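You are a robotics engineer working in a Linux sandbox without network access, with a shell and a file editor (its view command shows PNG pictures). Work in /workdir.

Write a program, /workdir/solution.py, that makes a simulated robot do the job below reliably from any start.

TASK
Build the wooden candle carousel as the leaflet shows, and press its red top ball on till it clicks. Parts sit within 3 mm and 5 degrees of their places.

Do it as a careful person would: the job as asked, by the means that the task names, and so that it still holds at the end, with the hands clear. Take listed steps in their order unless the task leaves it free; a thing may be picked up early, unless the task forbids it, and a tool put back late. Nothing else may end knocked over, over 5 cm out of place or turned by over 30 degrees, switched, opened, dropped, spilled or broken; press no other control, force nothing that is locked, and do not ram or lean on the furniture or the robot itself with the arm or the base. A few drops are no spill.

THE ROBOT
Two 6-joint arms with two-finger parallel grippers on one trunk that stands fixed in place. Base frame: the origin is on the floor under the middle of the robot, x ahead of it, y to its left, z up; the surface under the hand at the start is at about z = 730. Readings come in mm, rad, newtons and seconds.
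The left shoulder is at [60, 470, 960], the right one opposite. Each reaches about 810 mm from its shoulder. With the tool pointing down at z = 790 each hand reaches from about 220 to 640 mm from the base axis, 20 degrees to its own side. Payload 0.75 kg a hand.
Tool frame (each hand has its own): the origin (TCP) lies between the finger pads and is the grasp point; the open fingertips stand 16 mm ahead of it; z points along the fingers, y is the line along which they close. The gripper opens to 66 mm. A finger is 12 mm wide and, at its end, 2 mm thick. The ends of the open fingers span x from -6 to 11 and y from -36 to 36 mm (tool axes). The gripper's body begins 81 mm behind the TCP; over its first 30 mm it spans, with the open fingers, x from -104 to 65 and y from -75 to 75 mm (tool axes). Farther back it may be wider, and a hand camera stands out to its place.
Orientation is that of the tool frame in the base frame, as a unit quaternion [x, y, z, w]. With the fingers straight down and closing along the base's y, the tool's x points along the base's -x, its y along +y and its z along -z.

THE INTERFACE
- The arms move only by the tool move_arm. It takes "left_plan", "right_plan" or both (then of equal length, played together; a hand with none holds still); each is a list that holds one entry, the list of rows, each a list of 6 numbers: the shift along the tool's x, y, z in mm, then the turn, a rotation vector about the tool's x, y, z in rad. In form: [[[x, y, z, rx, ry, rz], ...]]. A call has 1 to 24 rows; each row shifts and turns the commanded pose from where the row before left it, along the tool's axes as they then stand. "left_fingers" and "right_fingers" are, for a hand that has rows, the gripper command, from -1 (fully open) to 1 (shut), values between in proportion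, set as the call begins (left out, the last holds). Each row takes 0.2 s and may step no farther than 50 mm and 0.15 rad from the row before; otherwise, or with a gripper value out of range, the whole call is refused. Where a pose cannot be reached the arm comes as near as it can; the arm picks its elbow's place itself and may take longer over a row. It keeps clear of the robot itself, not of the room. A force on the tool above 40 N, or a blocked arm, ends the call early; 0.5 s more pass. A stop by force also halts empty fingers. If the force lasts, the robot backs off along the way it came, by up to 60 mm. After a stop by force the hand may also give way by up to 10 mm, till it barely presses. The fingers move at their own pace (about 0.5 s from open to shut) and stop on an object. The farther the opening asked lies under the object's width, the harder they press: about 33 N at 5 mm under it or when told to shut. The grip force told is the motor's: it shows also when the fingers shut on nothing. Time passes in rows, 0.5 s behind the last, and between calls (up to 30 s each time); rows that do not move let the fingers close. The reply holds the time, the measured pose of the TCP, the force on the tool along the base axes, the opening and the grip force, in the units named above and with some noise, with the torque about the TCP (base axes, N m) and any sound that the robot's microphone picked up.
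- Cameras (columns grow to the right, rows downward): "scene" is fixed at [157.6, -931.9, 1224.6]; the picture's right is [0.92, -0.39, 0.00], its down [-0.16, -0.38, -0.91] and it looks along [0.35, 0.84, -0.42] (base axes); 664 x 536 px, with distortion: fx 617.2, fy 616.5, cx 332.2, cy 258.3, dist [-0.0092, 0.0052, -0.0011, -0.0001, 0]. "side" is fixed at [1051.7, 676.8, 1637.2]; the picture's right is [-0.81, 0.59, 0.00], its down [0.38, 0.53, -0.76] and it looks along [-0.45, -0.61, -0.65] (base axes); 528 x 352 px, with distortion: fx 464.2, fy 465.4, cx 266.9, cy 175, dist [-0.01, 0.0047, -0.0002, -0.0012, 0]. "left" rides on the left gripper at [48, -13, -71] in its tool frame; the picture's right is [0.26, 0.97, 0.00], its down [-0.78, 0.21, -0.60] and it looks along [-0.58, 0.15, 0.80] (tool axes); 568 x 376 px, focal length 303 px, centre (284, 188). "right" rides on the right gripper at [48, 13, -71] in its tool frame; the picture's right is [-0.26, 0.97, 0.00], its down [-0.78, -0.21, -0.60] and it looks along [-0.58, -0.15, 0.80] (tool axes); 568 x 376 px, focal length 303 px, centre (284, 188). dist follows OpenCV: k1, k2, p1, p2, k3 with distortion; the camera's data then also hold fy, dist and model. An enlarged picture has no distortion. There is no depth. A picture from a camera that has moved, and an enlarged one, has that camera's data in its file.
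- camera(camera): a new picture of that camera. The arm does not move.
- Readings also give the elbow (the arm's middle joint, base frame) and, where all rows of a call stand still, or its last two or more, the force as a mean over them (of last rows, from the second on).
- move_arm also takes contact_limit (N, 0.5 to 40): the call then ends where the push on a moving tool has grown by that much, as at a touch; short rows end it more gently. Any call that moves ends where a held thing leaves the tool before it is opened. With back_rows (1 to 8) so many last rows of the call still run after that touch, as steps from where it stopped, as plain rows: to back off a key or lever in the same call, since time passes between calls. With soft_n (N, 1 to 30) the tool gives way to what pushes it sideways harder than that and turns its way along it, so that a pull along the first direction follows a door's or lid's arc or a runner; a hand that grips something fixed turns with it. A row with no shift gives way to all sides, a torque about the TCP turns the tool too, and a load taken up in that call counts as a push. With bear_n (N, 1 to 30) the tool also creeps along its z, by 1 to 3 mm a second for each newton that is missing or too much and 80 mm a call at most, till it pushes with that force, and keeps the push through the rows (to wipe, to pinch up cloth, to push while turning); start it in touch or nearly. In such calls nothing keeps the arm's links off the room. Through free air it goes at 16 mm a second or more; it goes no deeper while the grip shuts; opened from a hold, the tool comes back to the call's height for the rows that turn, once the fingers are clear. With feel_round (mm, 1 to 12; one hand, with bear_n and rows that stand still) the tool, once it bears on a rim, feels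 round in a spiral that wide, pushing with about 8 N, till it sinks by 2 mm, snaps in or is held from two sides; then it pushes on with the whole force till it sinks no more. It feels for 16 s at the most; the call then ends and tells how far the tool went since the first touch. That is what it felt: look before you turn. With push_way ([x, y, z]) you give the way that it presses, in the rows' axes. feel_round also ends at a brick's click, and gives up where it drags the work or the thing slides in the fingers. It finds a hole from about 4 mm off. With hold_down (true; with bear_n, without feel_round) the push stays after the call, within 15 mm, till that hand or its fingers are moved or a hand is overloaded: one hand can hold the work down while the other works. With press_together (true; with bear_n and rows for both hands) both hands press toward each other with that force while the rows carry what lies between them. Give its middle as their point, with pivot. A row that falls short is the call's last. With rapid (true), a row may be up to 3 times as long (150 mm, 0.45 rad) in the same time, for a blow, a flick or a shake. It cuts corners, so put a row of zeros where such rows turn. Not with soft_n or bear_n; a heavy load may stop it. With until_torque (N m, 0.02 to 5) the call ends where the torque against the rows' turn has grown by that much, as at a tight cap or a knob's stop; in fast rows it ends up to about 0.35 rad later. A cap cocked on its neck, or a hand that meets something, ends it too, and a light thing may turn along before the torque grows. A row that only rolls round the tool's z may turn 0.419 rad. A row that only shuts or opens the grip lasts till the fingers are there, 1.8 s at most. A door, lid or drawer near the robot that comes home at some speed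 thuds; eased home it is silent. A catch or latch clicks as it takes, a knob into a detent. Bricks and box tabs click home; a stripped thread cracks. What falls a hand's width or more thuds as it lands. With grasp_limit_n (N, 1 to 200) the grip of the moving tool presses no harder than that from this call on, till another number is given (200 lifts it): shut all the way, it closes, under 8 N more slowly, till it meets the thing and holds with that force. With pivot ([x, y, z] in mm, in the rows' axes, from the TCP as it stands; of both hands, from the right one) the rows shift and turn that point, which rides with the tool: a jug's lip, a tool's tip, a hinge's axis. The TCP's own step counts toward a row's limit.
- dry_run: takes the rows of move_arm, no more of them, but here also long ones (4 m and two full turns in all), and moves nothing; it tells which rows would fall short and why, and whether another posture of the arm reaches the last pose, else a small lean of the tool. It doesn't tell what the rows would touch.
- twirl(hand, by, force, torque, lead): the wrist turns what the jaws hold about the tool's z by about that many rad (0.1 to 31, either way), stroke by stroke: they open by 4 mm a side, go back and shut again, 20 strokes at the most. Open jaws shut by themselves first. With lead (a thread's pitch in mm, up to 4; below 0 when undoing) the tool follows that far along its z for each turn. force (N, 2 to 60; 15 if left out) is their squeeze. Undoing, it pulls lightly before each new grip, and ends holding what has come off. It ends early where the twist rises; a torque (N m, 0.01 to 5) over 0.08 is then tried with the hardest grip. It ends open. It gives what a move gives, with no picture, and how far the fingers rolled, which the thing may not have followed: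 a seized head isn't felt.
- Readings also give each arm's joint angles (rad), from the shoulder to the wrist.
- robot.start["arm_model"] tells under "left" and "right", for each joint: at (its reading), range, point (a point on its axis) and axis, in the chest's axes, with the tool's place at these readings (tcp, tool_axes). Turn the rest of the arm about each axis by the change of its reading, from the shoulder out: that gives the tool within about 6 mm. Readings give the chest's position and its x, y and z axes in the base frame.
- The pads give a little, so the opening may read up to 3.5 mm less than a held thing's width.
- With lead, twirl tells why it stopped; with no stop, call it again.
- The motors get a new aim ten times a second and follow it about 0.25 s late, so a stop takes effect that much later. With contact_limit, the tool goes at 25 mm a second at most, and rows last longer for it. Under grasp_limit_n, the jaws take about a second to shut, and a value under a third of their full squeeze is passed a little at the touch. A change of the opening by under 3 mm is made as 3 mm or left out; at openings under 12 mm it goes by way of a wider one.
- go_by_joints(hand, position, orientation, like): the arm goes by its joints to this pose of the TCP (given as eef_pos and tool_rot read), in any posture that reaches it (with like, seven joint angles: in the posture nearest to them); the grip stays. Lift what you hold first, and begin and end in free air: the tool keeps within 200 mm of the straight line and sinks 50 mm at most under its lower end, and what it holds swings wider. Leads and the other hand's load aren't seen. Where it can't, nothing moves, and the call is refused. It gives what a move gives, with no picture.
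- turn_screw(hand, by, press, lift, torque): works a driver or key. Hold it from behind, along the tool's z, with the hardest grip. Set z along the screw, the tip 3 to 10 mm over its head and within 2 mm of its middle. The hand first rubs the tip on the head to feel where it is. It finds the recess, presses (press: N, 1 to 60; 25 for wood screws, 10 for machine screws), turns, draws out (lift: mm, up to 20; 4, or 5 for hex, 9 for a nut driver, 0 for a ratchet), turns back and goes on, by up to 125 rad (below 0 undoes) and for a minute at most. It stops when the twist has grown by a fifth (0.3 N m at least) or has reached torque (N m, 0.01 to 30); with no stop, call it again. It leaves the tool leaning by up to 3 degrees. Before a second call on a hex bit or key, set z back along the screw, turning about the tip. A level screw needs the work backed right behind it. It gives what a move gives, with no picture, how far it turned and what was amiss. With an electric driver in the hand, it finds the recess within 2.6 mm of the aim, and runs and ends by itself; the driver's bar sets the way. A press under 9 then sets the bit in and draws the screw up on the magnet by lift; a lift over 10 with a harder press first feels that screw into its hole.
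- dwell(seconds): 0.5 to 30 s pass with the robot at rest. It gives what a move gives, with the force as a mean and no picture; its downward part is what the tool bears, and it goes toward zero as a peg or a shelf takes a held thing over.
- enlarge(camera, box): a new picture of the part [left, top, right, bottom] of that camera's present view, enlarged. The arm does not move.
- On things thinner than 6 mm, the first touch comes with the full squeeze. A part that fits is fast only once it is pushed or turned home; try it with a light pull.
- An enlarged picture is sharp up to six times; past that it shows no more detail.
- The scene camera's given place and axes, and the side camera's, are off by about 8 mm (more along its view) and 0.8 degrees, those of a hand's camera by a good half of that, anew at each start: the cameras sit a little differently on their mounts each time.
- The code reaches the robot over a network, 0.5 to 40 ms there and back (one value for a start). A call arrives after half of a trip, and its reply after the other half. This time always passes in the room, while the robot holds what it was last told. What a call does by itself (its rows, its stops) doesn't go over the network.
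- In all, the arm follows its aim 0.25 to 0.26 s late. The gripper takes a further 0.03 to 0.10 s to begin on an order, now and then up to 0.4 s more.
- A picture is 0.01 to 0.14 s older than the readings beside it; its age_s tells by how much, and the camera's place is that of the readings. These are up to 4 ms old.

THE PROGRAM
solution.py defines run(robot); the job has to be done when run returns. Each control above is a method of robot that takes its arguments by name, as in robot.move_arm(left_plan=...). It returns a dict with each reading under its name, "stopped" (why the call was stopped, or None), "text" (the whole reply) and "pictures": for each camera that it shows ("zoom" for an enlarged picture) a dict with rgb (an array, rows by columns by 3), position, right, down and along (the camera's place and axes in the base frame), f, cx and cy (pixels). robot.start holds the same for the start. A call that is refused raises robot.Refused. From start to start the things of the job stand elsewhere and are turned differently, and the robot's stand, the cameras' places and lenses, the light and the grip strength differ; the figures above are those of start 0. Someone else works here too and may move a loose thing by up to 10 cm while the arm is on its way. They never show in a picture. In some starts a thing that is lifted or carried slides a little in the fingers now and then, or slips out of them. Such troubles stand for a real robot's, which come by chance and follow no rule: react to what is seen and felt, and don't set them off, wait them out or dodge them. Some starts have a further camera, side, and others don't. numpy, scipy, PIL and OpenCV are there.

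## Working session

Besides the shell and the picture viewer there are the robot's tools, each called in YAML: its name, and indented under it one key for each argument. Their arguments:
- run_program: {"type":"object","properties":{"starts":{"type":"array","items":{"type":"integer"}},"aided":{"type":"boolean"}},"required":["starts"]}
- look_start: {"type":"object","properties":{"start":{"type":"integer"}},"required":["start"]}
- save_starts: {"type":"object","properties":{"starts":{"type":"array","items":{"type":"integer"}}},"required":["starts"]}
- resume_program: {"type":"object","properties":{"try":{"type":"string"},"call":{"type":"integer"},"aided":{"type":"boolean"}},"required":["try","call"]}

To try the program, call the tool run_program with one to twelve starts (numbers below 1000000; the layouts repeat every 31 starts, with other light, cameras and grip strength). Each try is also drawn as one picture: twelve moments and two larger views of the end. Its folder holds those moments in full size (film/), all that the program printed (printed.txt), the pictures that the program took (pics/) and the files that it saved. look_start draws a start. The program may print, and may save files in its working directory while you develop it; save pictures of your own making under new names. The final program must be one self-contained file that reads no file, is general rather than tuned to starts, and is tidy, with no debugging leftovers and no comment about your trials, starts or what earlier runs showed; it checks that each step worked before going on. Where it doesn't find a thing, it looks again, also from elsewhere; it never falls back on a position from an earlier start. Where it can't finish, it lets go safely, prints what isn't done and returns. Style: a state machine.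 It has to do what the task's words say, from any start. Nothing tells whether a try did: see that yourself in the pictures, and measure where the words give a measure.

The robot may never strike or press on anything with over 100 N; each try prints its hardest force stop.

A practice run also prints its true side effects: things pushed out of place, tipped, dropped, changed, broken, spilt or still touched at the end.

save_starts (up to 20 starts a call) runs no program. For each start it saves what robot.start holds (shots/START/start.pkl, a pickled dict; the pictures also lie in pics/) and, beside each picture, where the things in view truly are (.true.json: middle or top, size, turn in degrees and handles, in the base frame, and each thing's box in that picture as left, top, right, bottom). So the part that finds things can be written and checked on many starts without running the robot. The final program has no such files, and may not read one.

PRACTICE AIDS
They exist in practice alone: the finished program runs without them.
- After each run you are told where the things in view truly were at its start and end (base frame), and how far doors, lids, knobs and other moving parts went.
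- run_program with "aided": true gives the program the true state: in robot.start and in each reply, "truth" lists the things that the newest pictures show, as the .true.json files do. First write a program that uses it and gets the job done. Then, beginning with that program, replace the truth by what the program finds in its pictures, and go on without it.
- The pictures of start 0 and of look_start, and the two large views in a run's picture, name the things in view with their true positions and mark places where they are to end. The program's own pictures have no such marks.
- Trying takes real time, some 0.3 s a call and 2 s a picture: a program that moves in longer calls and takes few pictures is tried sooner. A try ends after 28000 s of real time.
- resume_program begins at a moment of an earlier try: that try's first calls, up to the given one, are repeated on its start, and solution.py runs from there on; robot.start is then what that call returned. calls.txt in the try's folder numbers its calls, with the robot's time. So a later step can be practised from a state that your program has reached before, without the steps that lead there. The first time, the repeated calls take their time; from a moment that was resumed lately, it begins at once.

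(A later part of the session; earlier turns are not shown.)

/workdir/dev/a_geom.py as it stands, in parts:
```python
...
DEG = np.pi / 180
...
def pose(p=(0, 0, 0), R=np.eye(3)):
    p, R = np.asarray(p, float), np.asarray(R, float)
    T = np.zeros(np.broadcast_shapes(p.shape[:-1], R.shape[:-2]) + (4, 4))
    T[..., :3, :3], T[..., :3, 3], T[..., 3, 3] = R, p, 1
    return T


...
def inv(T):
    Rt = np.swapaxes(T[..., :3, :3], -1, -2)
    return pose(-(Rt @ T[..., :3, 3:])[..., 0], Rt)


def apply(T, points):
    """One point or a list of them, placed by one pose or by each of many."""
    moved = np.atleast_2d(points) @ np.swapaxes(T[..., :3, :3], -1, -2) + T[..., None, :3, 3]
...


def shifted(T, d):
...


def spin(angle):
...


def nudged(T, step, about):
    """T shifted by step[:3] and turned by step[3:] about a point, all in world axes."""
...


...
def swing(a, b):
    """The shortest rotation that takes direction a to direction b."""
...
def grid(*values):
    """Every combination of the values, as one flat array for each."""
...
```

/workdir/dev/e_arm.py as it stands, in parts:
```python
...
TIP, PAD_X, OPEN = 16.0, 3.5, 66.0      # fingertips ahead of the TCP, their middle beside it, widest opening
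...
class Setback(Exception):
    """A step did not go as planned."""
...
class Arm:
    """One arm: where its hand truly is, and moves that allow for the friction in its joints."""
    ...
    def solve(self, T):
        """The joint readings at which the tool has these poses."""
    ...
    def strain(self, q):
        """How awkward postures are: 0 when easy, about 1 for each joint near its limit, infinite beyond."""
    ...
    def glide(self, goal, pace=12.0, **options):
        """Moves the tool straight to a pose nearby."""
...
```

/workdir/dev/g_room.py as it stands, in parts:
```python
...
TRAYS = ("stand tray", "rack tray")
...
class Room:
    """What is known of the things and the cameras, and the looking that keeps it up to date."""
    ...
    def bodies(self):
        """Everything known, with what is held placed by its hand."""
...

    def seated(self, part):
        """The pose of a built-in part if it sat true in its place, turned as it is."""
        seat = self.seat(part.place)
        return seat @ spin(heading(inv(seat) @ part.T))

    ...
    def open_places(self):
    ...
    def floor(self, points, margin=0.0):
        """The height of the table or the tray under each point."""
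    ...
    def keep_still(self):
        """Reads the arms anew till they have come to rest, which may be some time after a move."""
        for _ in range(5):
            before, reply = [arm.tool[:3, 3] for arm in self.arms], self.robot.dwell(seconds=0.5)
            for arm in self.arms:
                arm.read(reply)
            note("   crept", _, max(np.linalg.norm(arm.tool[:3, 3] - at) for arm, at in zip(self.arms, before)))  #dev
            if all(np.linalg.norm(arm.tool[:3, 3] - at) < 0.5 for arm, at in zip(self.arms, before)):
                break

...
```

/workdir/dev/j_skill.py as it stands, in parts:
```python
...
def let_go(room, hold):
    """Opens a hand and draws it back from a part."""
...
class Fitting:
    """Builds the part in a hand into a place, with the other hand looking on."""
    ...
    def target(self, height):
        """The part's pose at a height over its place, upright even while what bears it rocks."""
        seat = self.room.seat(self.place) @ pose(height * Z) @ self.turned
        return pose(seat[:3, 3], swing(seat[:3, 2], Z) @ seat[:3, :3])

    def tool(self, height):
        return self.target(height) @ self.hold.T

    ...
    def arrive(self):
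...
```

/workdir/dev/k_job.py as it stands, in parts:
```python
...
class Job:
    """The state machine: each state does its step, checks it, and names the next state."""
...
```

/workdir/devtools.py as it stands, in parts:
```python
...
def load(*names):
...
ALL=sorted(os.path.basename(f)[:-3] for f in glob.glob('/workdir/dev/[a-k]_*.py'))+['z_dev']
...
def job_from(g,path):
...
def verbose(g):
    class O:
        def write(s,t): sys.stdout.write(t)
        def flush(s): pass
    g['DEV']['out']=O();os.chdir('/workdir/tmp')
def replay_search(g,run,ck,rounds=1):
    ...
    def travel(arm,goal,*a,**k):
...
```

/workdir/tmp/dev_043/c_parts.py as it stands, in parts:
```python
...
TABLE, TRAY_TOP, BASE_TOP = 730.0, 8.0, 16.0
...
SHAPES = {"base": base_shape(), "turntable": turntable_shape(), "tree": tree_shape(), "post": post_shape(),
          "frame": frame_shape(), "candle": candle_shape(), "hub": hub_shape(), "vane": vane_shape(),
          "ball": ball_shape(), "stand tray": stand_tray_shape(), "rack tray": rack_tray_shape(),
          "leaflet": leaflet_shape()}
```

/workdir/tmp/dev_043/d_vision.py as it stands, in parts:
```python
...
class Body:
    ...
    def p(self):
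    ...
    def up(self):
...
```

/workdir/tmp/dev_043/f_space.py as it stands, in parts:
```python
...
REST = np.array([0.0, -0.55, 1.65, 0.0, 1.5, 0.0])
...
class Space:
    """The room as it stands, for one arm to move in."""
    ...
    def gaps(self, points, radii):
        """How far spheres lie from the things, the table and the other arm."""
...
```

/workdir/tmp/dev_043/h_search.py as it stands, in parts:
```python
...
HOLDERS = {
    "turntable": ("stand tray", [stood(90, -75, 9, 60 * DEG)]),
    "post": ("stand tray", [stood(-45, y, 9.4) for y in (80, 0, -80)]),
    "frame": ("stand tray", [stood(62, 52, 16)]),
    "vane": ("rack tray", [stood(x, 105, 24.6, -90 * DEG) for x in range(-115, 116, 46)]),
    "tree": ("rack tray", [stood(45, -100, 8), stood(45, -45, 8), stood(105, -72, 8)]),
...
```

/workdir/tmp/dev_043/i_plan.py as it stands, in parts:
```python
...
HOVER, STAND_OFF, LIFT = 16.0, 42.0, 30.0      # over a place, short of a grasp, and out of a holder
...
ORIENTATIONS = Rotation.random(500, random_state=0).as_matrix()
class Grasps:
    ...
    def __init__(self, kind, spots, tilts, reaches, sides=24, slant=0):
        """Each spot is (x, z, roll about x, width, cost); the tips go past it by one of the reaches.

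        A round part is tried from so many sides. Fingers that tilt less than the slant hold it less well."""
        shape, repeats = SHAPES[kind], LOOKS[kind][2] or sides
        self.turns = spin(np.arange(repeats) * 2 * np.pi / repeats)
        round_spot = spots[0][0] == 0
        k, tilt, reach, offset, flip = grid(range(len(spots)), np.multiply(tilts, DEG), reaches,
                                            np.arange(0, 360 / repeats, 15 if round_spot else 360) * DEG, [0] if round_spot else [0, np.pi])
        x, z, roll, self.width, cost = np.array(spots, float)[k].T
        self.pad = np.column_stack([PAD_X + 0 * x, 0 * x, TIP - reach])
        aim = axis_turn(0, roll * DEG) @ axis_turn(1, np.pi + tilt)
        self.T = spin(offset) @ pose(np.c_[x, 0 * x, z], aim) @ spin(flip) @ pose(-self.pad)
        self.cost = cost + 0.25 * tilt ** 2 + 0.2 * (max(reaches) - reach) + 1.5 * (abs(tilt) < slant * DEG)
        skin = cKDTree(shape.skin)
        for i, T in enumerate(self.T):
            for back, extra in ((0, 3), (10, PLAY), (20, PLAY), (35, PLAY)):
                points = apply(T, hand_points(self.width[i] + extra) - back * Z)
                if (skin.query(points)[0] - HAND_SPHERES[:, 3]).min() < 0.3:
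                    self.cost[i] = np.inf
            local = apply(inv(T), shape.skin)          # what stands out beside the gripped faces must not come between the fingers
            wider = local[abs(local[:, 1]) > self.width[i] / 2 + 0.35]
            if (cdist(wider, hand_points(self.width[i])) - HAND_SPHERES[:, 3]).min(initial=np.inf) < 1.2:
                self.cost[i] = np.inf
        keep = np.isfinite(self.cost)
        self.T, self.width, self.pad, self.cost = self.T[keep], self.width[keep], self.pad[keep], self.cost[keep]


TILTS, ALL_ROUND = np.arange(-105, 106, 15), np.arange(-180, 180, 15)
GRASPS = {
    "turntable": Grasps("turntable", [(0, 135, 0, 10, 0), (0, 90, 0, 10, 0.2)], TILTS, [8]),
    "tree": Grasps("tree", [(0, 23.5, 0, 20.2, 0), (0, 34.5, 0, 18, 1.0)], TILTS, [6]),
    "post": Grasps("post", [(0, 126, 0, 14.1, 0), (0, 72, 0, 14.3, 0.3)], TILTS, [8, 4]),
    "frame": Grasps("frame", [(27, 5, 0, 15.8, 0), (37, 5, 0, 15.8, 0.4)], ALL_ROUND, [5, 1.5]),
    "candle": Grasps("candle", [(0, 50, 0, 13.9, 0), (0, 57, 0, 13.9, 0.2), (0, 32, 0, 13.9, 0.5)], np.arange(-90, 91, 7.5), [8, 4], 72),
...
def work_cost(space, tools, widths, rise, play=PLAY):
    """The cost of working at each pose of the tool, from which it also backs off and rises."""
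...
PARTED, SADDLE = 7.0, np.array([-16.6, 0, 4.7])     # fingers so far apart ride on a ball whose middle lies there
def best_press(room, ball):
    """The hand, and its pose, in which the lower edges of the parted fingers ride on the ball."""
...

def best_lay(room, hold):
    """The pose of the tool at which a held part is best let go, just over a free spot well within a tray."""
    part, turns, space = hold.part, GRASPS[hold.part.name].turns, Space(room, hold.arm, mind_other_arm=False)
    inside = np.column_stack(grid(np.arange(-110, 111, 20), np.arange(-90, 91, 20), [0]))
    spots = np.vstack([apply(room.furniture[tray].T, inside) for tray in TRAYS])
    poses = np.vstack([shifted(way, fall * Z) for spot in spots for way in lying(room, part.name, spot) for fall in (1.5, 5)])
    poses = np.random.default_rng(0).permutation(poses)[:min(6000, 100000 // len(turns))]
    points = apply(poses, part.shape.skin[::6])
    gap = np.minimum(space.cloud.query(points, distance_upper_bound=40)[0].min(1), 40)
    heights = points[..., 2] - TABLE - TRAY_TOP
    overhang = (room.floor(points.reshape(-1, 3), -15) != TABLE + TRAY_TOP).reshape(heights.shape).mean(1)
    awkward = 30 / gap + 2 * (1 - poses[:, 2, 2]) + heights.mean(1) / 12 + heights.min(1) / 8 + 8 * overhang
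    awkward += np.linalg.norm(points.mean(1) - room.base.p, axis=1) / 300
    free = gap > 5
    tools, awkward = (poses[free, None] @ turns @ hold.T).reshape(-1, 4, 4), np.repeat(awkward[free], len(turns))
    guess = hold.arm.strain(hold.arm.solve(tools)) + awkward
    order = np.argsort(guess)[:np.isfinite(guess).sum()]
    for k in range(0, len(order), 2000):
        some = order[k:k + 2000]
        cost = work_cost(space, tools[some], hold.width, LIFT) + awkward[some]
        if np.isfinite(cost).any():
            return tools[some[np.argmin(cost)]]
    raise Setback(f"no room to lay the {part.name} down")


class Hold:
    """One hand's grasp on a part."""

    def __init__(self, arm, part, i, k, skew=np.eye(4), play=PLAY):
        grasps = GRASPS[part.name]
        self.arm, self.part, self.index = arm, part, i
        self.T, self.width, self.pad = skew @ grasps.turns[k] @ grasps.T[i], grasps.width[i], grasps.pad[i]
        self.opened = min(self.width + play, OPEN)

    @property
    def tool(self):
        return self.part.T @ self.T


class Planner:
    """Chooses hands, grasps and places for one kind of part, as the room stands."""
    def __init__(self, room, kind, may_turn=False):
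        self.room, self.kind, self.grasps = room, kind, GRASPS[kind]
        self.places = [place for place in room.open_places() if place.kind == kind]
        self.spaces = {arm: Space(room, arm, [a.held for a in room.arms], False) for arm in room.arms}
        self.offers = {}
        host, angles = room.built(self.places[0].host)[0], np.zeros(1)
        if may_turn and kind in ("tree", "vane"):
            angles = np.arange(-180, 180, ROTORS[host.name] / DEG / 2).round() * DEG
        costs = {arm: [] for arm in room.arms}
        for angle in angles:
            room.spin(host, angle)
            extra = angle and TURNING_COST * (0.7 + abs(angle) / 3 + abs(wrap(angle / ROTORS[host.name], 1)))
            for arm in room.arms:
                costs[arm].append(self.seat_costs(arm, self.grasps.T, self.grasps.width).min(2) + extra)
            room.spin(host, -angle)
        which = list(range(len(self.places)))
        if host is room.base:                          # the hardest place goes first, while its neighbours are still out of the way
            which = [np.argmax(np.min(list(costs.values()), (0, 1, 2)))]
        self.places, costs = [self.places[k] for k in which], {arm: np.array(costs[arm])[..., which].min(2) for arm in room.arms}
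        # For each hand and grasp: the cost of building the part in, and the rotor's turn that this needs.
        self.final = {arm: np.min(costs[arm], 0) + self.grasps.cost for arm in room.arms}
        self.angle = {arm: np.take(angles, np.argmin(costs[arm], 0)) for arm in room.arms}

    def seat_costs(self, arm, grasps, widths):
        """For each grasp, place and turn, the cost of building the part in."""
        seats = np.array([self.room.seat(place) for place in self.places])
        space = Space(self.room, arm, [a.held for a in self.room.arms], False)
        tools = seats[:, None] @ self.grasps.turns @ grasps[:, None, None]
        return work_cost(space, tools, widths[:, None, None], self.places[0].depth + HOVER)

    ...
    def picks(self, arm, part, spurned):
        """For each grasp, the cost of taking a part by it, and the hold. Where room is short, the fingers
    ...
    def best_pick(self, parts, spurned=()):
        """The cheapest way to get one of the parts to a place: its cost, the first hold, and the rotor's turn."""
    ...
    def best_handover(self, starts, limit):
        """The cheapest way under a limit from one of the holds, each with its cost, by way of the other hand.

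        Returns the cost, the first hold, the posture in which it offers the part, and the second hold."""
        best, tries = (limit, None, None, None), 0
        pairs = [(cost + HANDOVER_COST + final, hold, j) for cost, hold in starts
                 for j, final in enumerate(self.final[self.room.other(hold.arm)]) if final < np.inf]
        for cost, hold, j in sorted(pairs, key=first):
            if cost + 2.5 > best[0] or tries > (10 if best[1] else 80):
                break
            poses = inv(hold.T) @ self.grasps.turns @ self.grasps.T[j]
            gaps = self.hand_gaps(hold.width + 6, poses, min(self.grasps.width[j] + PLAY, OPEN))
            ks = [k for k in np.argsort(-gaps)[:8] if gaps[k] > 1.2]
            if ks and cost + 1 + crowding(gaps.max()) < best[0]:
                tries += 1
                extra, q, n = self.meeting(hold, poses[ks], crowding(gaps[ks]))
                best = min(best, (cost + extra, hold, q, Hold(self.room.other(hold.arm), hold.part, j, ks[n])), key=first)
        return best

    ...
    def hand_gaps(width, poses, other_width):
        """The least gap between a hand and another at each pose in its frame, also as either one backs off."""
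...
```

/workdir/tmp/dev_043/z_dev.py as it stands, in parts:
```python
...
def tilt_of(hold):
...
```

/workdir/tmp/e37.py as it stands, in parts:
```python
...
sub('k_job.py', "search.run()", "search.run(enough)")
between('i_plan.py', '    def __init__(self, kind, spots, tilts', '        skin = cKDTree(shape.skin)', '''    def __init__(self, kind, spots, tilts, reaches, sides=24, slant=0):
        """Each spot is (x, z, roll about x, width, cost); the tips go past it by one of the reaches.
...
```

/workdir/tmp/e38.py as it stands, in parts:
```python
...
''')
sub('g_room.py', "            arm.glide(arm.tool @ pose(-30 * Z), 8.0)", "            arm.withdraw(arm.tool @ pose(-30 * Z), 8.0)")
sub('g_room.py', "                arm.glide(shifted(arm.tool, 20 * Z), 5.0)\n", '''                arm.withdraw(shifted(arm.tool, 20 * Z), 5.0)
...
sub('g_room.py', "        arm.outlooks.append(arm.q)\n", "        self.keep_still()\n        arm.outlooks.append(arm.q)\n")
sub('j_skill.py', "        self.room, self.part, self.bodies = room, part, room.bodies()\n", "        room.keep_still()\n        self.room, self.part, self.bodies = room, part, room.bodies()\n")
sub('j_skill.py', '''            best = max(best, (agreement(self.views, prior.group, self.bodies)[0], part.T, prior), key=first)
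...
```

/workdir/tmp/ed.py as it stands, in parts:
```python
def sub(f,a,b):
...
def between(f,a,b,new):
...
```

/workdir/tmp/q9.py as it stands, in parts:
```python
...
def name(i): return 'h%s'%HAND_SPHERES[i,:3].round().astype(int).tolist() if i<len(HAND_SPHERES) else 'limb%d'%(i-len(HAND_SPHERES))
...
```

```bash
cd /workdir; cat > tmp/e45.py <<'EOF'
import sys; sys.path.insert(0,'/workdir/tmp')
from ed import *
# 1. one upright seat
sub('g_room.py','''    def seated(self, part):''','''    def upright_seat(self, place, height=0.0):
        """The pose of a part at a height over its place, upright even while what bears it rocks."""
        seat = self.seat(place) @ pose(height * Z)
        return pose(seat[:3, 3], swing(seat[:3, 2], Z) @ seat[:3, :3])

    def seated(self, part):''')
between('j_skill.py','''        """The part's pose at a height over its place, upright''','''    def tool(self, height):''','''        return self.room.upright_seat(self.place, height) @ self.turned

''')
sub('i_plan.py','seats = np.array([self.room.seat(place) for place in self.places])','seats = np.array([self.room.upright_seat(place) for place in self.places])')
# 2. rolled grasps only to pick up
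sub('i_plan.py','''        A round part is tried from so many sides. Fingers that tilt less than the slant hold it less well."""''','''        A round part is tried from so many sides. Fingers that tilt less than the slant hold it less well,
        and a rolled grasp serves only to pick a fallen part up."""''')
sub('i_plan.py','''        self.T, self.width, self.pad, self.cost = self.T[keep], self.width[keep], self.pad[keep], self.cost[keep]
''','''        self.T, self.width, self.pad, self.cost = self.T[keep], self.width[keep], self.pad[keep], self.cost[keep]
        self.fitting_cost = np.where(roll[keep] == 0, self.cost, np.inf)
''')
sub('i_plan.py','np.min(costs[arm], 0) + self.grasps.cost for','np.min(costs[arm], 0) + self.grasps.fitting_cost for')
sub('g_room.py','- at) < 0.5 for arm','- at) < 0.8 for arm')
EOF
./py tmp/e45.py; ./build.sh '{}'
cat > tmp/q11.py <<'EOF'
from devtools import *
g=load(*ALL);globals().update({k:v for k,v in g.items() if k[0]!='_' and k not in('load','sheet','draw')})
for f in sys.argv[1:]:
    job=job_from(g,f);room=job.room;kind=room.open_places()[0].kind
    loose=[p for p in room.parts if p.name==kind and not p.place]
    P=Planner(room,kind,True)
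    G=GRASPS[kind]
    def d(h): return '%s x%.0f t%d r%.1f'%(h.arm.hand[0],apply(h.T,h.pad)[0],tilt_of(h),TIP-h.pad[2])
    print(f,'base',room.base.p)
    for arm in room.arms:
        print(' final',arm.hand,[(d(Hold(arm,loose[0],i,0)),round(float(P.final[arm][i]),1)) for i in np.argsort(P.final[arm])[:30] if P.final[arm][i]<12])
    for part in loose:
        print(' part',part.p.round())
        starts=[]
        for arm in room.arms:
            pk=sorted(P.picks(arm,part,[]),key=first)
            starts+=[(c+G.cost[h.index],h) for c,h in pk]
            print('   ',[(d(h),round(float(c),1),round(float(P.final[arm][h.index]),1)) for c,h in pk[:12]])
        c,h,q,on=P.best_handover(starts,60)
        if h: print('   HO',c,d(h),d(on),P.hand_gaps(h.width+6,(inv(h.T)@on.T)[None],on.opened))
    cost,h,a=P.best_pick(loose);print(cost,d(h),a/DEG)
EOF
./py tmp/q11.py runs/045_start35/ck1247_choose.pkl runs/045_start35/ck1502_choose.pkl
```

```text
runs/045_start35/ck1247_choose.pkl base [481.93 -92.69 730.  ]
 final left [('l x20 t-45 r4.7', 2.9), ('l x20 t-45 r1.0', 3.4), ('l x14 t-45 r4.7', 3.6), ('l x14 t-45 r1.0', 3.7), ('l x14 t45 r4.7', 3.8), ('l x14 t45 r1.0', 3.8), ('l x20 t-38 r4.7', 4.1), ('l x14 t-60 r4.7', 4.3), ('l x14 t-60 r1.0', 4.3), ('l x20 t-38 r1.0', 4.5), ('l x20 t38 r1.0', 4.5), ('l x14 t38 r1.0', 5.3), ('l x14 t38 r4.7', 5.4), ('l x14 t-38 r1.0', 5.5), ('l x14 t-38 r4.7', 5.6), ('l x5 t45 r1.0', 6.8), ('l x5 t-45 r1.0', 6.9), ('l x5 t-60 r1.0', 8.6), ('l x5 t38 r1.0', 8.9), ('l x5 t-38 r1.0', 9.7), ('l x3 t45 r1.0', 10.3), ('l x3 t-45 r1.0', 10.6), ('l x20 t30 r1.0', 10.9)]
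 final right [('r x25 t-30 r4.7', 0.9), ('r x25 t-38 r4.7', 1.5), ('r x25 t-30 r1.0', 1.5), ('r x20 t-30 r4.7', 1.6), ('r x20 t-30 r1.0', 1.9), ('r x25 t-38 r1.0', 1.9), ('r x25 t30 r4.7', 2.2), ('r x25 t30 r1.0', 2.2), ('r x25 t-45 r1.0', 2.8), ('r x20 t-38 r1.0', 2.8), ('r x20 t-38 r4.7', 3.0), ('r x20 t-45 r4.7', 3.0), ('r x20 t-38 r4.7', 3.2), ('r x25 t-15 r4.7', 3.2), ('r x20 t30 r1.0', 3.4), ('r x20 t-15 r4.7', 3.5), ('r x20 t-30 r4.7', 3.5), ('r x20 t-45 r1.0', 3.6), ('r x14 t-45 r4.7', 3.6), ('r x20 t15 r4.7', 3.6), ('r x20 t30 r4.7', 3.6), ('r x25 t-45 r4.7', 3.7), ('r x14 t45 r4.7', 3.7), ('r x14 t-60 r4.7', 3.7), ('r x20 t-38 r1.0', 3.8), ('r x14 t-45 r1.0', 3.8), ('r x14 t45 r1.0', 3.9), ('r x20 t38 r1.0', 3.9), ('r x25 t38 r1.0', 3.9), ('r x14 t-60 r1.0', 3.9)]
 part [530. 264. 754.]
    [('l x25 t0 r1.0', 0.6, inf), ('l x25 t0 r1.0', 0.6, inf), ('l x25 t-15 r1.0', 0.6, inf), ('l x25 t0 r4.7', 0.6, inf), ('l x25 t15 r1.0', 0.6, inf), ('l x25 t-15 r4.7', 0.7, inf), ('l x25 t0 r4.7', 0.7, inf), ('l x25 t-30 r1.0', 0.7, inf), ('l x25 t15 r4.7', 0.8, inf), ('l x25 t-30 r4.7', 0.8, inf), ('l x25 t-38 r1.0', 0.9, inf), ('l x25 t-15 r1.0', 0.9, inf)]
    []
   HO 17.80630813340698 l x3 t30 r1.0 r x20 t-45 r4.7 [6.64]
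 part [576. 264. 754.]
    [('l x25 t-15 r1.0', 0.6, inf), ('l x25 t15 r1.0', 0.7, inf), ('l x25 t-15 r4.7', 0.7, inf), ('l x25 t-30 r1.0', 0.7, inf), ('l x25 t15 r4.7', 0.9, inf), ('l x25 t-30 r4.7', 0.9, inf), ('l x25 t-38 r1.0', 0.9, inf), ('l x25 t30 r1.0', 0.9, inf), ('l x25 t-38 r4.7', 1.1, inf), ('l x25 t-45 r1.0', 1.1, inf), ('l x20 t-15 r1.0', 1.2, inf), ('l x20 t15 r1.0', 1.2, inf)]
    []
   HO 18.04439961559752 l x3 t30 r1.0 r x20 t-45 r4.7 [6.64]
17.80630813340698 l x3 t30 r1.0 -59.99999999999999
runs/045_start35/ck1502_choose.pkl base [481.81 -92.78 730.  ]
 final left [('l x20 t-45 r4.7', 4.2), ('l x20 t-45 r1.0', 4.8), ('l x14 t-45 r4.7', 4.9), ('l x14 t-45 r1.0', 5.0), ('l x20 t-38 r4.7', 5.2), ('l x14 t45 r4.7', 5.4), ('l x14 t45 r1.0', 5.5), ('l x20 t-38 r1.0', 5.6), ('l x14 t-60 r4.7', 5.8), ('l x14 t-60 r1.0', 5.9), ('l x20 t38 r1.0', 6.1), ('l x14 t-38 r1.0', 6.4), ('l x14 t-38 r4.7', 6.6), ('l x14 t38 r1.0', 6.8), ('l x14 t38 r4.7', 6.9), ('l x5 t-45 r1.0', 8.3), ('l x5 t45 r1.0', 8.5), ('l x5 t38 r1.0', 10.8), ('l x5 t-38 r1.0', 10.9), ('l x20 t30 r4.7', 11.4), ('l x5 t-60 r1.0', 11.5), ('l x20 t30 r1.0', 11.5)]
 final right [('r x20 t-45 r4.7', 1.6), ('r x20 t-38 r4.7', 1.9), ('r x14 t-60 r4.7', 2.1), ('r x14 t-45 r4.7', 2.2), ('r x14 t-60 r1.0', 2.2), ('r x20 t-45 r1.0', 2.3), ('r x14 t45 r4.7', 2.4), ('r x14 t-45 r1.0', 2.4), ('r x20 t-30 r4.7', 2.5), ('r x25 t-15 r4.7', 2.5), ('r x14 t-38 r4.7', 2.6), ('r x20 t-38 r1.0', 2.6), ('r x14 t45 r1.0', 2.6), ('r x20 t30 r4.7', 2.8), ('r x14 t-38 r1.0', 2.8), ('r x20 t-15 r4.7', 2.8), ('r x20 t38 r1.0', 2.9), ('r x14 t38 r4.7', 2.9), ('r x14 t38 r1.0', 3.0), ('r x20 t-30 r1.0', 3.2), ('r x25 t-15 r1.0', 3.2), ('r x25 t-30 r4.7', 3.2), ('r x14 t-30 r4.7', 3.3), ('r x20 t-15 r1.0', 3.4), ('r x25 t0 r4.7',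 3.4), ('r x14 t-30 r1.0', 3.4), ('r x20 t30 r1.0', 3.5), ('r x20 t15 r4.7', 3.6), ('r x14 t30 r4.7', 3.6), ('r x14 t30 r1.0', 3.7)]
 part [576. 263. 754.]
    [('l x25 t-15 r1.0', 0.6, inf), ('l x25 t15 r1.0', 0.6, inf), ('l x25 t-15 r4.7', 0.6, inf), ('l x25 t-30 r1.0', 0.7, inf), ('l x25 t15 r4.7', 0.8, inf), ('l x25 t-30 r4.7', 0.8, inf), ('l x25 t-38 r1.0', 0.8, inf), ('l x25 t30 r1.0', 0.9, inf), ('l x25 t-38 r4.7', 1.0, inf), ('l x25 t-45 r1.0', 1.0, inf), ('l x20 t-15 r1.0', 1.1, inf), ('l x20 t15 r1.0', 1.1, inf)]
    []
   HO 16.440693940727236 l x3 t30 r1.0 r x20 t-45 r4.7 [6.64]
16.440693940727236 l x3 t30 r1.0 0.0
```

```bash
cd /workdir; ./py tmp/q9.py 2>&1 | grep vane; ls runs | sed -n '30,80p' | tr '\n' ' '; cat devtools.py | head -70
```

```text
037_start32 1136 vane l 30 -45 q2 1.87 1.90 all 7 far 26 h[52, 16, -86] h[-97, 8, -110] part 6 | all 40 far 55 h[18, -16, -46] h[-3, -4, 6] part 17
037_start32 1209 vane l 30 -45 q2 1.87 1.90 all 8 far 26 h[52, 16, -86] h[-97, 8, -110] part 6 | all 41 far 56 h[18, 16, -46] h[-5, 5, 2] part 17
037_start40 1165 vane l 30 -45 q2 1.94 1.52 all 7 far 27 h[52, 16, -86] h[-97, 8, -110] part 6 | all 41 far 55 h[18, -16, -46] h[-3, -4, 6] part 17
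037_start40 1237 vane l 30 -45 q2 1.57 1.26 all 8 far 25 h[52, 16, -86] h[-97, 8, -110] part 6 | all 41 far 56 h[18, -16, -46] h[-5, -5, 2] part 17
044_start1/ 1135 vane l 31 -45 q2 1.87 1.89 all 7 far 30 h[52, -16, -86] h[-97, -8, -110] part 6 | all 42 far 55 h[18, -16, -46] h[-3, -4, 6] part 19
044_start1/ 1220 vane l 30 -45 q2 1.87 1.89 all 7 far 26 h[52, 16, -86] h[-97, 8, -110] part 6 | all 40 far 54 h[18, -16, -46] h[-3, -4, 6] part 17
044_start69 1382 vane l 27 -45 q2 1.55 1.13 all 7 far 25 h[52, 16, -86] h[-97, 8, -110] part 6 | all 41 far 53 h[18, -16, -46] h[-3, -4, 6] part 19
045_start35 1288 vane l 30 90 q2 1.50 1.50 all 1 far 43 h[18, 16, -46] h[9, 5, 2] part 6 | all 35 far 66 h[18, 16, -46] h[8, 1, 15] part 4
045_start35 1410 vane l -179 -30 q2 1.99 1.45 all 8 far 39 h[8, -1, 15] h[18, 16, -46] part 6 | all 29 far 79 h[8, -1, 15] h[18, 16, -46] part 26
045_start35 1520 vane l 29 90 q2 1.50 1.48 all 1 far 42 h[18, 16, -46] h[9, 5, 2] part 6 | all 35 far 64 h[18, 16, -46] h[8, 1, 15] part 4
013_start19 013_start2 013_start5 013_start7 013_start8 013_start9 014_start12 014_start3 015_start12 016_start12 017_start12 018_start12 019_start12 019_start3 020_start7 021_start12 021_start3 022_start3 023_start3 024_start0 024_start17 025_start17 025_start3 026_start17 027_start17 028_start17 029_start17 030_start17 031_start17 032_start2 032_start5 033_start31 033_start34 034_start36 034_start50 035_start36 036_start36 037_start32 037_start40 037_start44 037_start45 038_start10 038_start16 038_start4 038_start6 039_start4 040_start4 041_start10 042_start6 043_start20 043_start21 import pickle,glob,sys,time,os
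import numpy as np, cv2
np.set_printoptions(suppress=True,linewidth=200,precision=3)
def load(*names):
    g={'__name__':'sol'}
    for n in names: exec(compile(open('/workdir/dev/'+n+'.py').read(),'/workdir/dev/'+n+'.py','exec'),g)
    return g
def camT(p):
    T=np.eye(4);R=np.c_[p['right'],p['down'],p['along']];U,_,V=np.linalg.svd(R);T[:3,:3]=U@V;T[:3,3]=p['position'];return T
def draw(g,view,bodies,others=None,scale=1,text='',crop=None):
    im=np.clip(view.rgb,0,255).astype(np.uint8)[...,::-1].copy()
    im=cv2.resize(im,None,fx=scale,fy=scale,interpolation=cv2.INTER_CUBIC)
    for c in g['contours']([view],bodies,bodies if others is None else others,600):
        c.scan(4);ok=((abs(c.offset)<1.0)&(c.merit>0.25)).any(1)
        for u,o in zip(c.origin,ok): cv2.circle(im,tuple((((u+0.5)*scale-0.5)*16).astype(int)),16,(255,255,0) if o else (255,0,255),-1,cv2.LINE_AA,4)
    cv2.putText(im,text,(3,14),0,0.5,(0,255,255),1)
    return im
def sheet(ims,out,cols=3):
    h=max(i.shape[0] for i in ims);w=max(i.shape[1] for i in ims);rows=(len(ims)+cols-1)//cols
    M=np.zeros((rows*h,cols*w,3),np.uint8)
    for k,i in enumerate(ims): M[k//cols*h:k//cols*h+i.shape[0],k%cols*w:k%cols*w+i.shape[1]]=i
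    cv2.imwrite(out,M)
ALL=sorted(os.path.basename(f)[:-3] for f in glob.glob('/workdir/dev/[a-k]_*.py'))+['z_dev']
def room_from(g,start,path=None):
    """Room rebuilt from a survey pickle, with its views."""
    path=path or sorted(glob.glob(f'/workdir/runs/*_start{start}/log.pkl'))[-1]
    d=pickle.load(open(path,'rb'))
    class R: pass
    r=R();r.start=pickle.load(open(f'/workdir/shots/{start}/start.pkl','rb'))
    room=g['Room'](r);B=g['Body']
    cams=[B(n,None,T) for n,T in d['cams']];room.fixed=[c for c in cams if c.name not in g['HANDS']]
    bodies=[B(n,g['SHAPES'][n],T) for n,T in d['bodies']]
    room.base=bodies[0];room.furniture={b.name:b for b in bodies[1:4]}
    for a,(e,db,m,q) in zip(room.arms,d['arms']): a.errors,a.doubt,a.mount,a.q=e,db,m,q;a.command=q.copy()
    views=[]
    for c,rgb,f,centre,screen in d['views']:
        v=g['View'](dict(rgb=rgb,f=f,cx=centre[0]+.5,cy=centre[1]+.5),cams[c]);v.rgb=rgb.astype(np.float32);v.screen=screen.astype(np.float32);views.append(v)
    return room,views
def job_from(g,path):
    class R: pass
    return g['load_job']('/workdir/'+path,R())
def saved_views(g,room,run,numbers):
    """Views of saved pictures, with camera priors; hand cameras placed by the room's calibration."""
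    import json
    views,priors,cams=[],[],{}
    for n in numbers:
        d=json.load(open(f'/workdir/runs/{run}/pics/{n:03d}_zoom.json'));d['rgb']=cv2.imread(f'/workdir/runs/{run}/pics/{n:03d}_zoom.png')[...,::-1]
        T=g['picture_pose'](d);name=None
        for k,l in room.lenses.items():
            if k not in g['HANDS'] and np.linalg.norm(T[:3,3]-l['position'])<1: name=k
        if name:
            if name not in cams:
                cams[name]=g['Body'](name,None,[f for f in room.fixed if f.name==name][0].T);priors.append(g['Prior'](cams[name],.4,.002,room.base.p))
        else:
            for a in room.arms:
                if a.hand in cams and np.linalg.norm(cams[a.hand].raw-T[:3,3])<1: name=a.hand
            if name is None:
                a=[a for a in room.arms if a.hand not in cams][0];name=a.hand
                st=pickle.load(open('/workdir/shots/0/start.pkl','rb'))
                m=g['inv'](g['pose'](st[a.hand+'_eef_pos'],g['Rotation'].from_quat(st[a.hand+'_tool_rot']).as_matrix()))@g['picture_pose'](st['pictures'][a.hand])
                a.q=g['inverse'](a.shoulder,T@g['inv'](m));a.touch_up=np.eye(4);p=a.camera();cams[name]=p.body;p.body.raw=T[:3,3];priors.append(p)
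        views.append((d,cams[name]))
    sp=np.vstack([a.spheres() for a in room.arms])
    return [g['View'](d,c,sp) for d,c in views],priors
def look_pics(run,call):
    """Picture numbers of the run of enlarge calls that ends at this call."""
    calls=[int(l.split()[0]) for l in open(f'/workdir/runs/{run}/calls.txt') if 'enlarge' in l]
    pics=sorted(int(os.path.basename(f).split('_')[0]) for f in glob.glob(f'/workdir/runs/{run}/pics/*_zoom.png'))
    m=dict(zip(calls[::-1],pics[::-1]));out=[]
    while call in m: out.insert(0,m[call]);call-=1
```

```bash
cd /workdir; ./py tmp/q9.py 2>&1 | awk '{for(i=1;i<=NF;i++) if($i=="all"){print $3,$(i+1); break}}' | sort | uniq -c | sort -k2,2 -k3,3n | tr '\n' ';'; cat dev/a_geom.py | sed -n 1,110p
```

```text
      1 ball 9;      1 candle 6;      1 candle 7;      1 candle 8;      2 vane 1;      5 vane 7;      3 vane 8;"""Builds the wooden candle carousel with two arms, guided by their cameras."""
import re
from contextlib import suppress
from itertools import product

import cv2
import numpy as np
from scipy.sparse.csgraph import dijkstra
from scipy.spatial import ConvexHull, cKDTree
from scipy.spatial.distance import cdist
from scipy.spatial.transform import Rotation

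X, Y, Z = np.eye(3)
DEG = np.pi / 180
HANDS = ("left", "right")


# ---------------------------------------------------------------- geometry

def unit(v):
    v = np.asarray(v, float)
    return v / np.maximum(np.linalg.norm(v, axis=-1, keepdims=True), 1e-12)


def turn(vector):
    """Rotation matrix of one rotation vector, or of each of many."""
    return Rotation.from_rotvec(np.reshape(vector, (-1, 3))).as_matrix().reshape(np.shape(vector) + (3,))


def rotvec(R):
    return Rotation.from_matrix(R.reshape(-1, 3, 3)).as_rotvec().reshape(R.shape[:-1])


def pose(p=(0, 0, 0), R=np.eye(3)):
    p, R = np.asarray(p, float), np.asarray(R, float)
    T = np.zeros(np.broadcast_shapes(p.shape[:-1], R.shape[:-2]) + (4, 4))
    T[..., :3, :3], T[..., :3, 3], T[..., 3, 3] = R, p, 1
    return T


def tidy(T):
    """The same pose, rid of rounding errors."""
    return pose(T[:3, 3], turn(rotvec(T[:3, :3])))


def inv(T):
    Rt = np.swapaxes(T[..., :3, :3], -1, -2)
    return pose(-(Rt @ T[..., :3, 3:])[..., 0], Rt)


def apply(T, points):
    """One point or a list of them, placed by one pose or by each of many."""
    moved = np.atleast_2d(points) @ np.swapaxes(T[..., :3, :3], -1, -2) + T[..., None, :3, 3]
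    return moved if np.ndim(points) > 1 else moved[..., 0, :]


def shifted(T, d):
    return pose(T[..., :3, 3] + d, T[..., :3, :3])


def spin(angle):
    return pose(R=turn(np.multiply.outer(angle, Z)))


def nudged(T, step, about):
    """T shifted by step[:3] and turned by step[3:] about a point, all in world axes."""
    R = turn(step[..., 3:])
    return pose(about + step[..., :3] - (R @ about[..., None])[..., 0], R) @ T


def step_between(A, B, about):
    """The step for which nudged(A, step, about) is B."""
    D = B @ inv(A)
    shift = (D[..., :3, :3] @ about[..., None])[..., 0] + D[..., :3, 3] - about
    return np.concatenate([shift, rotvec(D[..., :3, :3])], -1)


def swing(a, b):
    """The shortest rotation that takes direction a to direction b."""
    axis = np.cross(a, b)
    if np.linalg.norm(axis) < 1e-9:
        axis = np.cross(a, [0.36, 0.48, 0.8]) * 1e-9
    return turn(unit(axis * 1e6) * np.arctan2(np.linalg.norm(axis), np.dot(a, b)))


def angle_between(a, b):
    return np.arccos(np.clip(np.sum(unit(a) * unit(b), -1), -1, 1))


def wrap(angle, period=2 * np.pi):
    return (angle + period / 2) % period - period / 2


def heading(T):
    return np.arctan2(T[..., 1, 0], T[..., 0, 0])


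def polar(radius, angle, z=0.0):
    return np.stack(np.broadcast_arrays(radius * np.cos(angle), radius * np.sin(angle), z), -1)


def first(entry):
    return entry[0]


def grid(*values):
    """Every combination of the values, as one flat array for each."""
    return [v.ravel() for v in np.meshgrid(*values, indexing="ij")]
```

```bash
cd /workdir; cat > tmp/e46.py <<'EOF'
import sys; sys.path.insert(0,'/workdir/tmp')
from ed import *
between('i_plan.py','def best_lay(room, hold):','class Hold:','''def tumbling(room, kind, point):
    """Poses of a part that is turned any way, with its middle over a point and its lowest spot on the floor."""
    shape = SHAPES[kind]
    lowest = ((shape.skin - shape.middle) @ ORIENTATIONS[:, 2].T).min(0)
    return [pose(np.r_[point[:2], room.floor(point[None])] - np.outer(lowest, Z), ORIENTATIONS) @ pose(-shape.middle)]


def best_lay(room, hold):
    """The pose of the tool at which a held part is best let go, just over a free spot well within a tray.

    A part that cannot be laid as it would lie is set down in any other way."""
    part, turns, space = hold.part, GRASPS[hold.part.name].turns, Space(room, hold.arm, mind_other_arm=False)
    inside = np.column_stack(grid(np.arange(-110, 111, 20), np.arange(-90, 91, 20), [0]))
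    spots = np.vstack([apply(room.furniture[tray].T, inside) for tray in TRAYS])
    for ways in (lying, tumbling):
        poses = np.vstack([shifted(way, fall * Z) for spot in spots for way in ways(room, part.name, spot) for fall in (1.5, 5)])
        poses = np.random.default_rng(0).permutation(poses)[:min(6000, 100000 // len(turns))]
        points = apply(poses, part.shape.skin[::6])
        gap = np.minimum(space.cloud.query(points, distance_upper_bound=40)[0].min(1), 40)
        heights = points[..., 2] - TABLE - TRAY_TOP
        overhang = (room.floor(points.reshape(-1, 3), -15) != TABLE + TRAY_TOP).reshape(heights.shape).mean(1)
        awkward = 30 / gap + 2 * (1 - poses[:, 2, 2]) + heights.mean(1) / 12 + heights.min(1) / 8 + 8 * overhang
        awkward += np.linalg.norm(points.mean(1) - room.base.p, axis=1) / 300
        free = gap > 5
        tools, awkward = (poses[free, None] @ turns @ hold.T).reshape(-1, 4, 4), np.repeat(awkward[free], len(turns))
        guess = hold.arm.strain(hold.arm.solve(tools)) + awkward
        order = np.argsort(guess)[:np.isfinite(guess).sum()]
        for k in range(0, len(order), 2000):
            some = order[k:k + 2000]
            cost = work_cost(space, tools[some], hold.width, LIFT) + awkward[some]
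            if np.isfinite(cost).any():
                return tools[some[np.argmin(cost)]]
    raise Setback(f"no room to lay the {part.name} down")


''')
sub('i_plan.py','if gaps[k] > 1.2]','if gaps[k] > 2.5]')
EOF
./py tmp/e46.py; ./build.sh '{}'; cat > tmp/r13.py <<'EOF'
from devtools import *
import resource
g=load(*ALL);globals().update({k:v for k,v in g.items() if k[0]!='_' and k not in('load','sheet','draw')})
for f in sys.argv[1:]:
    job=job_from(g,f);room=job.room;arm=[a for a in room.arms if a.held][0];t=time.time()
    T=best_lay(room,arm.hold);P=T@arm.grip;print(f,(P[:3,3]-room.base.p).round(),P[:3,:3].round(1),T[:3,2].round(2),time.time()-t,resource.getrusage(0).ru_maxrss/1e3)
EOF
./py tmp/r13.py runs/045_start35/ck1559_put_aside.pkl runs/045_start35/ck1325_put_aside.pkl; ./py tmp/q7.py 044_start13 2>&1 | tail -20
```

```text
runs/045_start35/ck1559_put_aside.pkl [-79. 169.  22.] [[ 0.6 -0.8 -0.2]
 [ 0.7  0.6 -0.3]
 [ 0.4  0.1  0.9]] [-0.43 -0.54 -0.73] 2.3604304790496826 227.2
runs/045_start35/ck1325_put_aside.pkl [-42. 182.  23.] [[-1.  -0.  -0.1]
 [ 0.  -1.   0. ]
 [-0.1 -0.   1. ]] [ 0.62  0.01 -0.78] 1.1460373401641846 227.2
start13 0063 turntable r -15 -> r -15 0.2 0
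start13 0122 tree l 30 -> l -45 1.3 0
start13 0175 tree l 30 -> l -45 1.6 0
start13 0240 tree l 30 -> l -45 1.5 0
start13 0311 post r 45 -> r 45 0.5 0
start13 0385 post r -15 -> r -15 0.3 0
start13 0440 post r 30 -> r 30 0.4 0
start13 0515 frame r -15 -> r -15 2.5 0
start13 0608 candle l -52 -> l -68 2.7 0
start13 0670 candle r 30 -> r 30 0.6 0
start13 0728 candle r 38 -> r 38 0.5 0
start13 0775 hub r -30 -> r -30 2.1 0
start13 0820 vane l -45 -> l -45 1.8 0
start13 0877 vane l -15 -> l -30 1.9 0
start13 0938 vane l -38 -> l -45 2.4 0
start13 1008 vane l -45 -> l -45 1.9 0
start13 1060 vane l -38 -> l -45 4.4 0
start13 1137 vane l 38 -> l 38 2.0 0
start13 1217 ball l -45 -> l -45 1.8 0
```

```bash
cd /workdir; head -c 1500 tmp/q10.py; echo ......; head -c 2500 tmp/p3.py; echo .....; for r in runs/03[2-9]* runs/04*; do echo -n "$r "; grep 'end base' $r/log.txt 2>/dev/null | cut -d' ' -f6-8 | tr '\n' ' '; echo; done; ls tmp/p*.py
```

```text
from devtools import *
g=load(*ALL);globals().update({k:v for k,v in g.items() if k[0]!='_' and k not in('load','sheet','draw')})
for f in ('ck1520_carry','ck1543_recover','ck1559_put_aside','ck1325_put_aside'):
    job=job_from(g,f'runs/045_start35/{f}.pkl');room=job.room;arm=room.arms[0];hold=arm.hold
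    print(f,'tool in part',hold.T[:3,3].round(1),'y',hold.T[:3,1].round(2),'z',hold.T[:3,2].round(2),'pad',apply(hold.T,hold.pad).round(1),arm.width,arm.q.round(2))
......
# vanes only; the displaced vane last
exec(open('tmp/p1.py').read().replace("    for place in PLACES:\n","    for place in PLACES:\n        if place.kind!='vane':\n            p=[p for p in room.parts if p.name==place.kind and not p.place][0]\n            if place.kind!='ball': p.place=place;p.T=room.seat(place)\n            continue\n").replace("txt+='%s%d'%(arm.hand[0].upper(),tilt(hold.T))","txt+='%s%d/%d'%(arm.hand[0].upper(),tilt(hold.T),apply(hold.T,hold.pad)[0])+('s%d'%(np.arcsin(abs(hold.T[2,1]))/DEG) if abs(hold.T[2,1])>.01 else '')+('n' if hold.opened<20 else '')").replace("txt+='>%d'%tilt(h[3].T)","txt+='>%d/%d'%(tilt(h[3].T),apply(h[3].T,h[3].pad)[0])"))
.....
runs/032_start2 [496.8, -168.5, 730.0] 
runs/032_start5 [474.0, -42.5, 730.0] 
runs/033_start31 [541.4, -169.6, 730.0] 
runs/033_start34 [484.3, -6.1, 730.0] 
runs/034_start36 [481.6, 2.3, 730.0] 
runs/034_start50 [528.0, -116.1, 730.0] 
runs/035_start36 [481.7, 2.3, 730.0] 
runs/036_start36 [481.1, 2.6, 730.0] 
runs/037_start32 [429.7, -151.8, 730.0] 
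runs/037_start40 [491.0, -108.2, 730.0] 
runs/037_start44 [437.1, -50.7, 730.0] 
runs/037_start45 [496.8, 7.8, 730.0] 
runs/038_start10 [493.1, -34.8, 730.0] 
runs/038_start16 [437.9, -47.9, 730.0] 
runs/038_start4 [484.8, -95.4, 730.0] 
runs/038_start6 [428.3, -56.8, 730.0] 
runs/039_start4 [484.5, -95.9, 730.0] 
runs/040_start4 [484.5, -95.9, 730.0] 
runs/041_start10 [491.4, -31.7, 730.0] 
runs/042_start6 [430.6, -57.7, 730.0] 
runs/043_start20 
runs/043_start21 
runs/044_start1 [448.0, -146.9, 730.0] 
runs/044_start13 [450.0, -35.6, 730.0] 
runs/044_start35 [482.3, -92.8, 730.0] 
runs/044_start69 [476.7, -96.7, 730.0] 
runs/045_start35 [482.0, -92.8, 730.0] 
tmp/p1.py
tmp/p2.py
tmp/p3.py
tmp/p4.py
tmp/p5.py
```

```bash
cd /workdir; cat > tmp/p6.py <<'EOF'
# synthetic walk through the whole job for a base position: ./py tmp/p6.py RUN x,y x,y ...
from devtools import *
g=load(*ALL);globals().update({k:v for k,v in g.items() if k[0]!='_' and k not in('load','sheet','draw')})
run=sys.argv[1]
def tele(self,path,*a,**k):
    self.q=np.array(path[-1]);
    for key,v in k.items():
        if key.endswith('_fingers'): self.width=(1-v)*OPEN/2
Arm.follow=tele
Arm.fingers=lambda self,w,rows=1:setattr(self,'width',w)
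OUT=[]
def d(h): return '%s%d'%(h.arm.hand[0],tilt_of(h))+('/%d'%apply(h.T,h.pad)[0] if h.part.name=='vane' else '')
def approach_(room,hold):
    arm,other=hold.arm,room.other(hold.arm);passed=other.held is hold.part;room.bodies()
    room.travel(arm,arm.solve(hold.tool@pose(-STAND_OFF*Z)),hold.opened,alone=not passed);arm.glide(hold.tool)
def grasp_(room,hold): approach_(room,hold);hold.arm.width=hold.width
def lift_(room,hold):
    hold.arm.hold,hold.part.place=hold,None;hold.arm.glide(shifted(hold.arm.tool,LIFT*Z));OUT.append(hold.part.name[:2]+':'+d(hold))
def ho_(room,hold,posture,onward):
    room.travel(hold.arm,posture,alone=True);grasp_(room,onward);onward.arm.hold=onward;let_go(room,hold);OUT[-1]+='>'+d(onward)
def turn_(room,rotor,angle,hold):
    room.travel(room.other(hold.arm),REST);approach_(room,hold);arm=hold.arm
    arm.q=arm.solve(nudged(arm.tool,np.r_[0,0,0,angle*Z],rotor.p));room.spin(rotor,angle);let_go(room,hold);OUT.append('@%d'%(angle/DEG))
def frun(self):
    self.arrive();OUT[-1]+=('' if len(self.eyes)==2 else '(noeye)');self.arm.glide(self.tool(0))
def fleave(self):
    let_go(self.room,self.hold);self.part.place=self.place;self.part.T=self.target(0)
def press_(room,ball):
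    arm,rest=best_press(room,ball);room.travel(arm,arm.solve(shifted(rest@pose(-25*Z),15*Z)),PARTED,alone=True);room.sounds.append('snap');OUT.append('press'+arm.hand[0])
def lay_(room,hold):
    T=best_lay(room,hold);room.travel(hold.arm,hold.arm.solve(shifted(T,LIFT*Z)),alone=True);hold.arm.glide(T);let_go(room,hold);OUT.append('LAY')
g.update(grasp=grasp_,lift=lift_,hand_over=ho_,turn_rotor=turn_,press_ball=press_,lay_down=lay_,checkpoint=lambda j:None)
def note_(*a):
    if a[0]=='plan' and a[2]>9: OUT.append('[%.0f]'%a[2])
    if a[0]=='narrow way': OUT.append('nw%d'%a[1])
    if a[0]=='SETBACK': OUT.append('!!'+str(a[1]))
g['note']=note_
Fitting.run=frun;Fitting.leave=fleave;Room.keep_still=lambda s:None
Job.search=lambda s:'choose';Job.inspect=lambda s:(setattr(s,'inspected',True),'choose')[1];Job.recover=lambda s:'give_up' if any(a.hold for a in s.room.arms) else 'choose'
for xy in sys.argv[2:]:
    job=job_from(g,sorted(glob.glob(f'runs/{run}/ck*_choose.pkl'))[0]);room=job.room;OUT.clear();t=time.time()
    sh=np.r_[np.array(xy.split(','),float),730]-room.base.p
    for b in room.bodies(): b.T=shifted(b.T,sh)
    for kind,(tray,hs) in HOLDERS.items():
        for p,h in zip([p for p in room.parts if p.name==kind],hs): p.T=room.furniture[tray].T@h
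    for a in room.arms: a.errors=a.errors*0;a.touch_up=np.eye(4);a.q=REST.copy()
    job.run();print(xy,'%.0fs'%(time.time()-t),' '.join(OUT),flush=True)
EOF
(timeout 570 ./py tmp/p6.py 044_start13 535,-165 535,-110 535,-50 535,5 490,-165 490,-105 > tmp/p6a.txt 2>&1 &) ; timeout 570 ./py tmp/p6.py 044_start13 490,-45 490,8 430,-155 430,-100 430,-50 430,5 > tmp/p6b.txt 2>&1; sleep 5; cat tmp/p6a.txt tmp/p6b.txt
```

```text
Stopped, as no way to take the candle. Not built in: candle, candle, candle, hub, vane, vane, vane, vane, vane, vane, ball
535,-165 380s tu:r-15 tr:r-45 tr:r-45 @119 tr:r-60 po:r45 po:r-15 po:r30 fr:r-30 [inf] !!no way to take the candle [inf] !!no way to take the candle [inf] !!no way to take the candle [inf] !!no way to take the candle [inf] !!no way to take the candle [inf] !!no way to take the candle [inf] !!no way to take the candle [inf] !!no way to take the candle
The carousel is built, and its top ball has clicked on.
490,-45 403s tu:r-30 tr:l-45 tr:l-45 @-119 tr:l-45 po:r60 po:r-15 po:r45 fr:r-15 ca:l-68 nw6 ca:r38 ca:r30 hu:l-45 va:l-45/20 va:l-45/20 @-59 va:l-38/20 @-59 va:l38/20 @-59 va:l-30/20 [10] @90 va:l-45/25 @-29 ba:l-45 pressr
```

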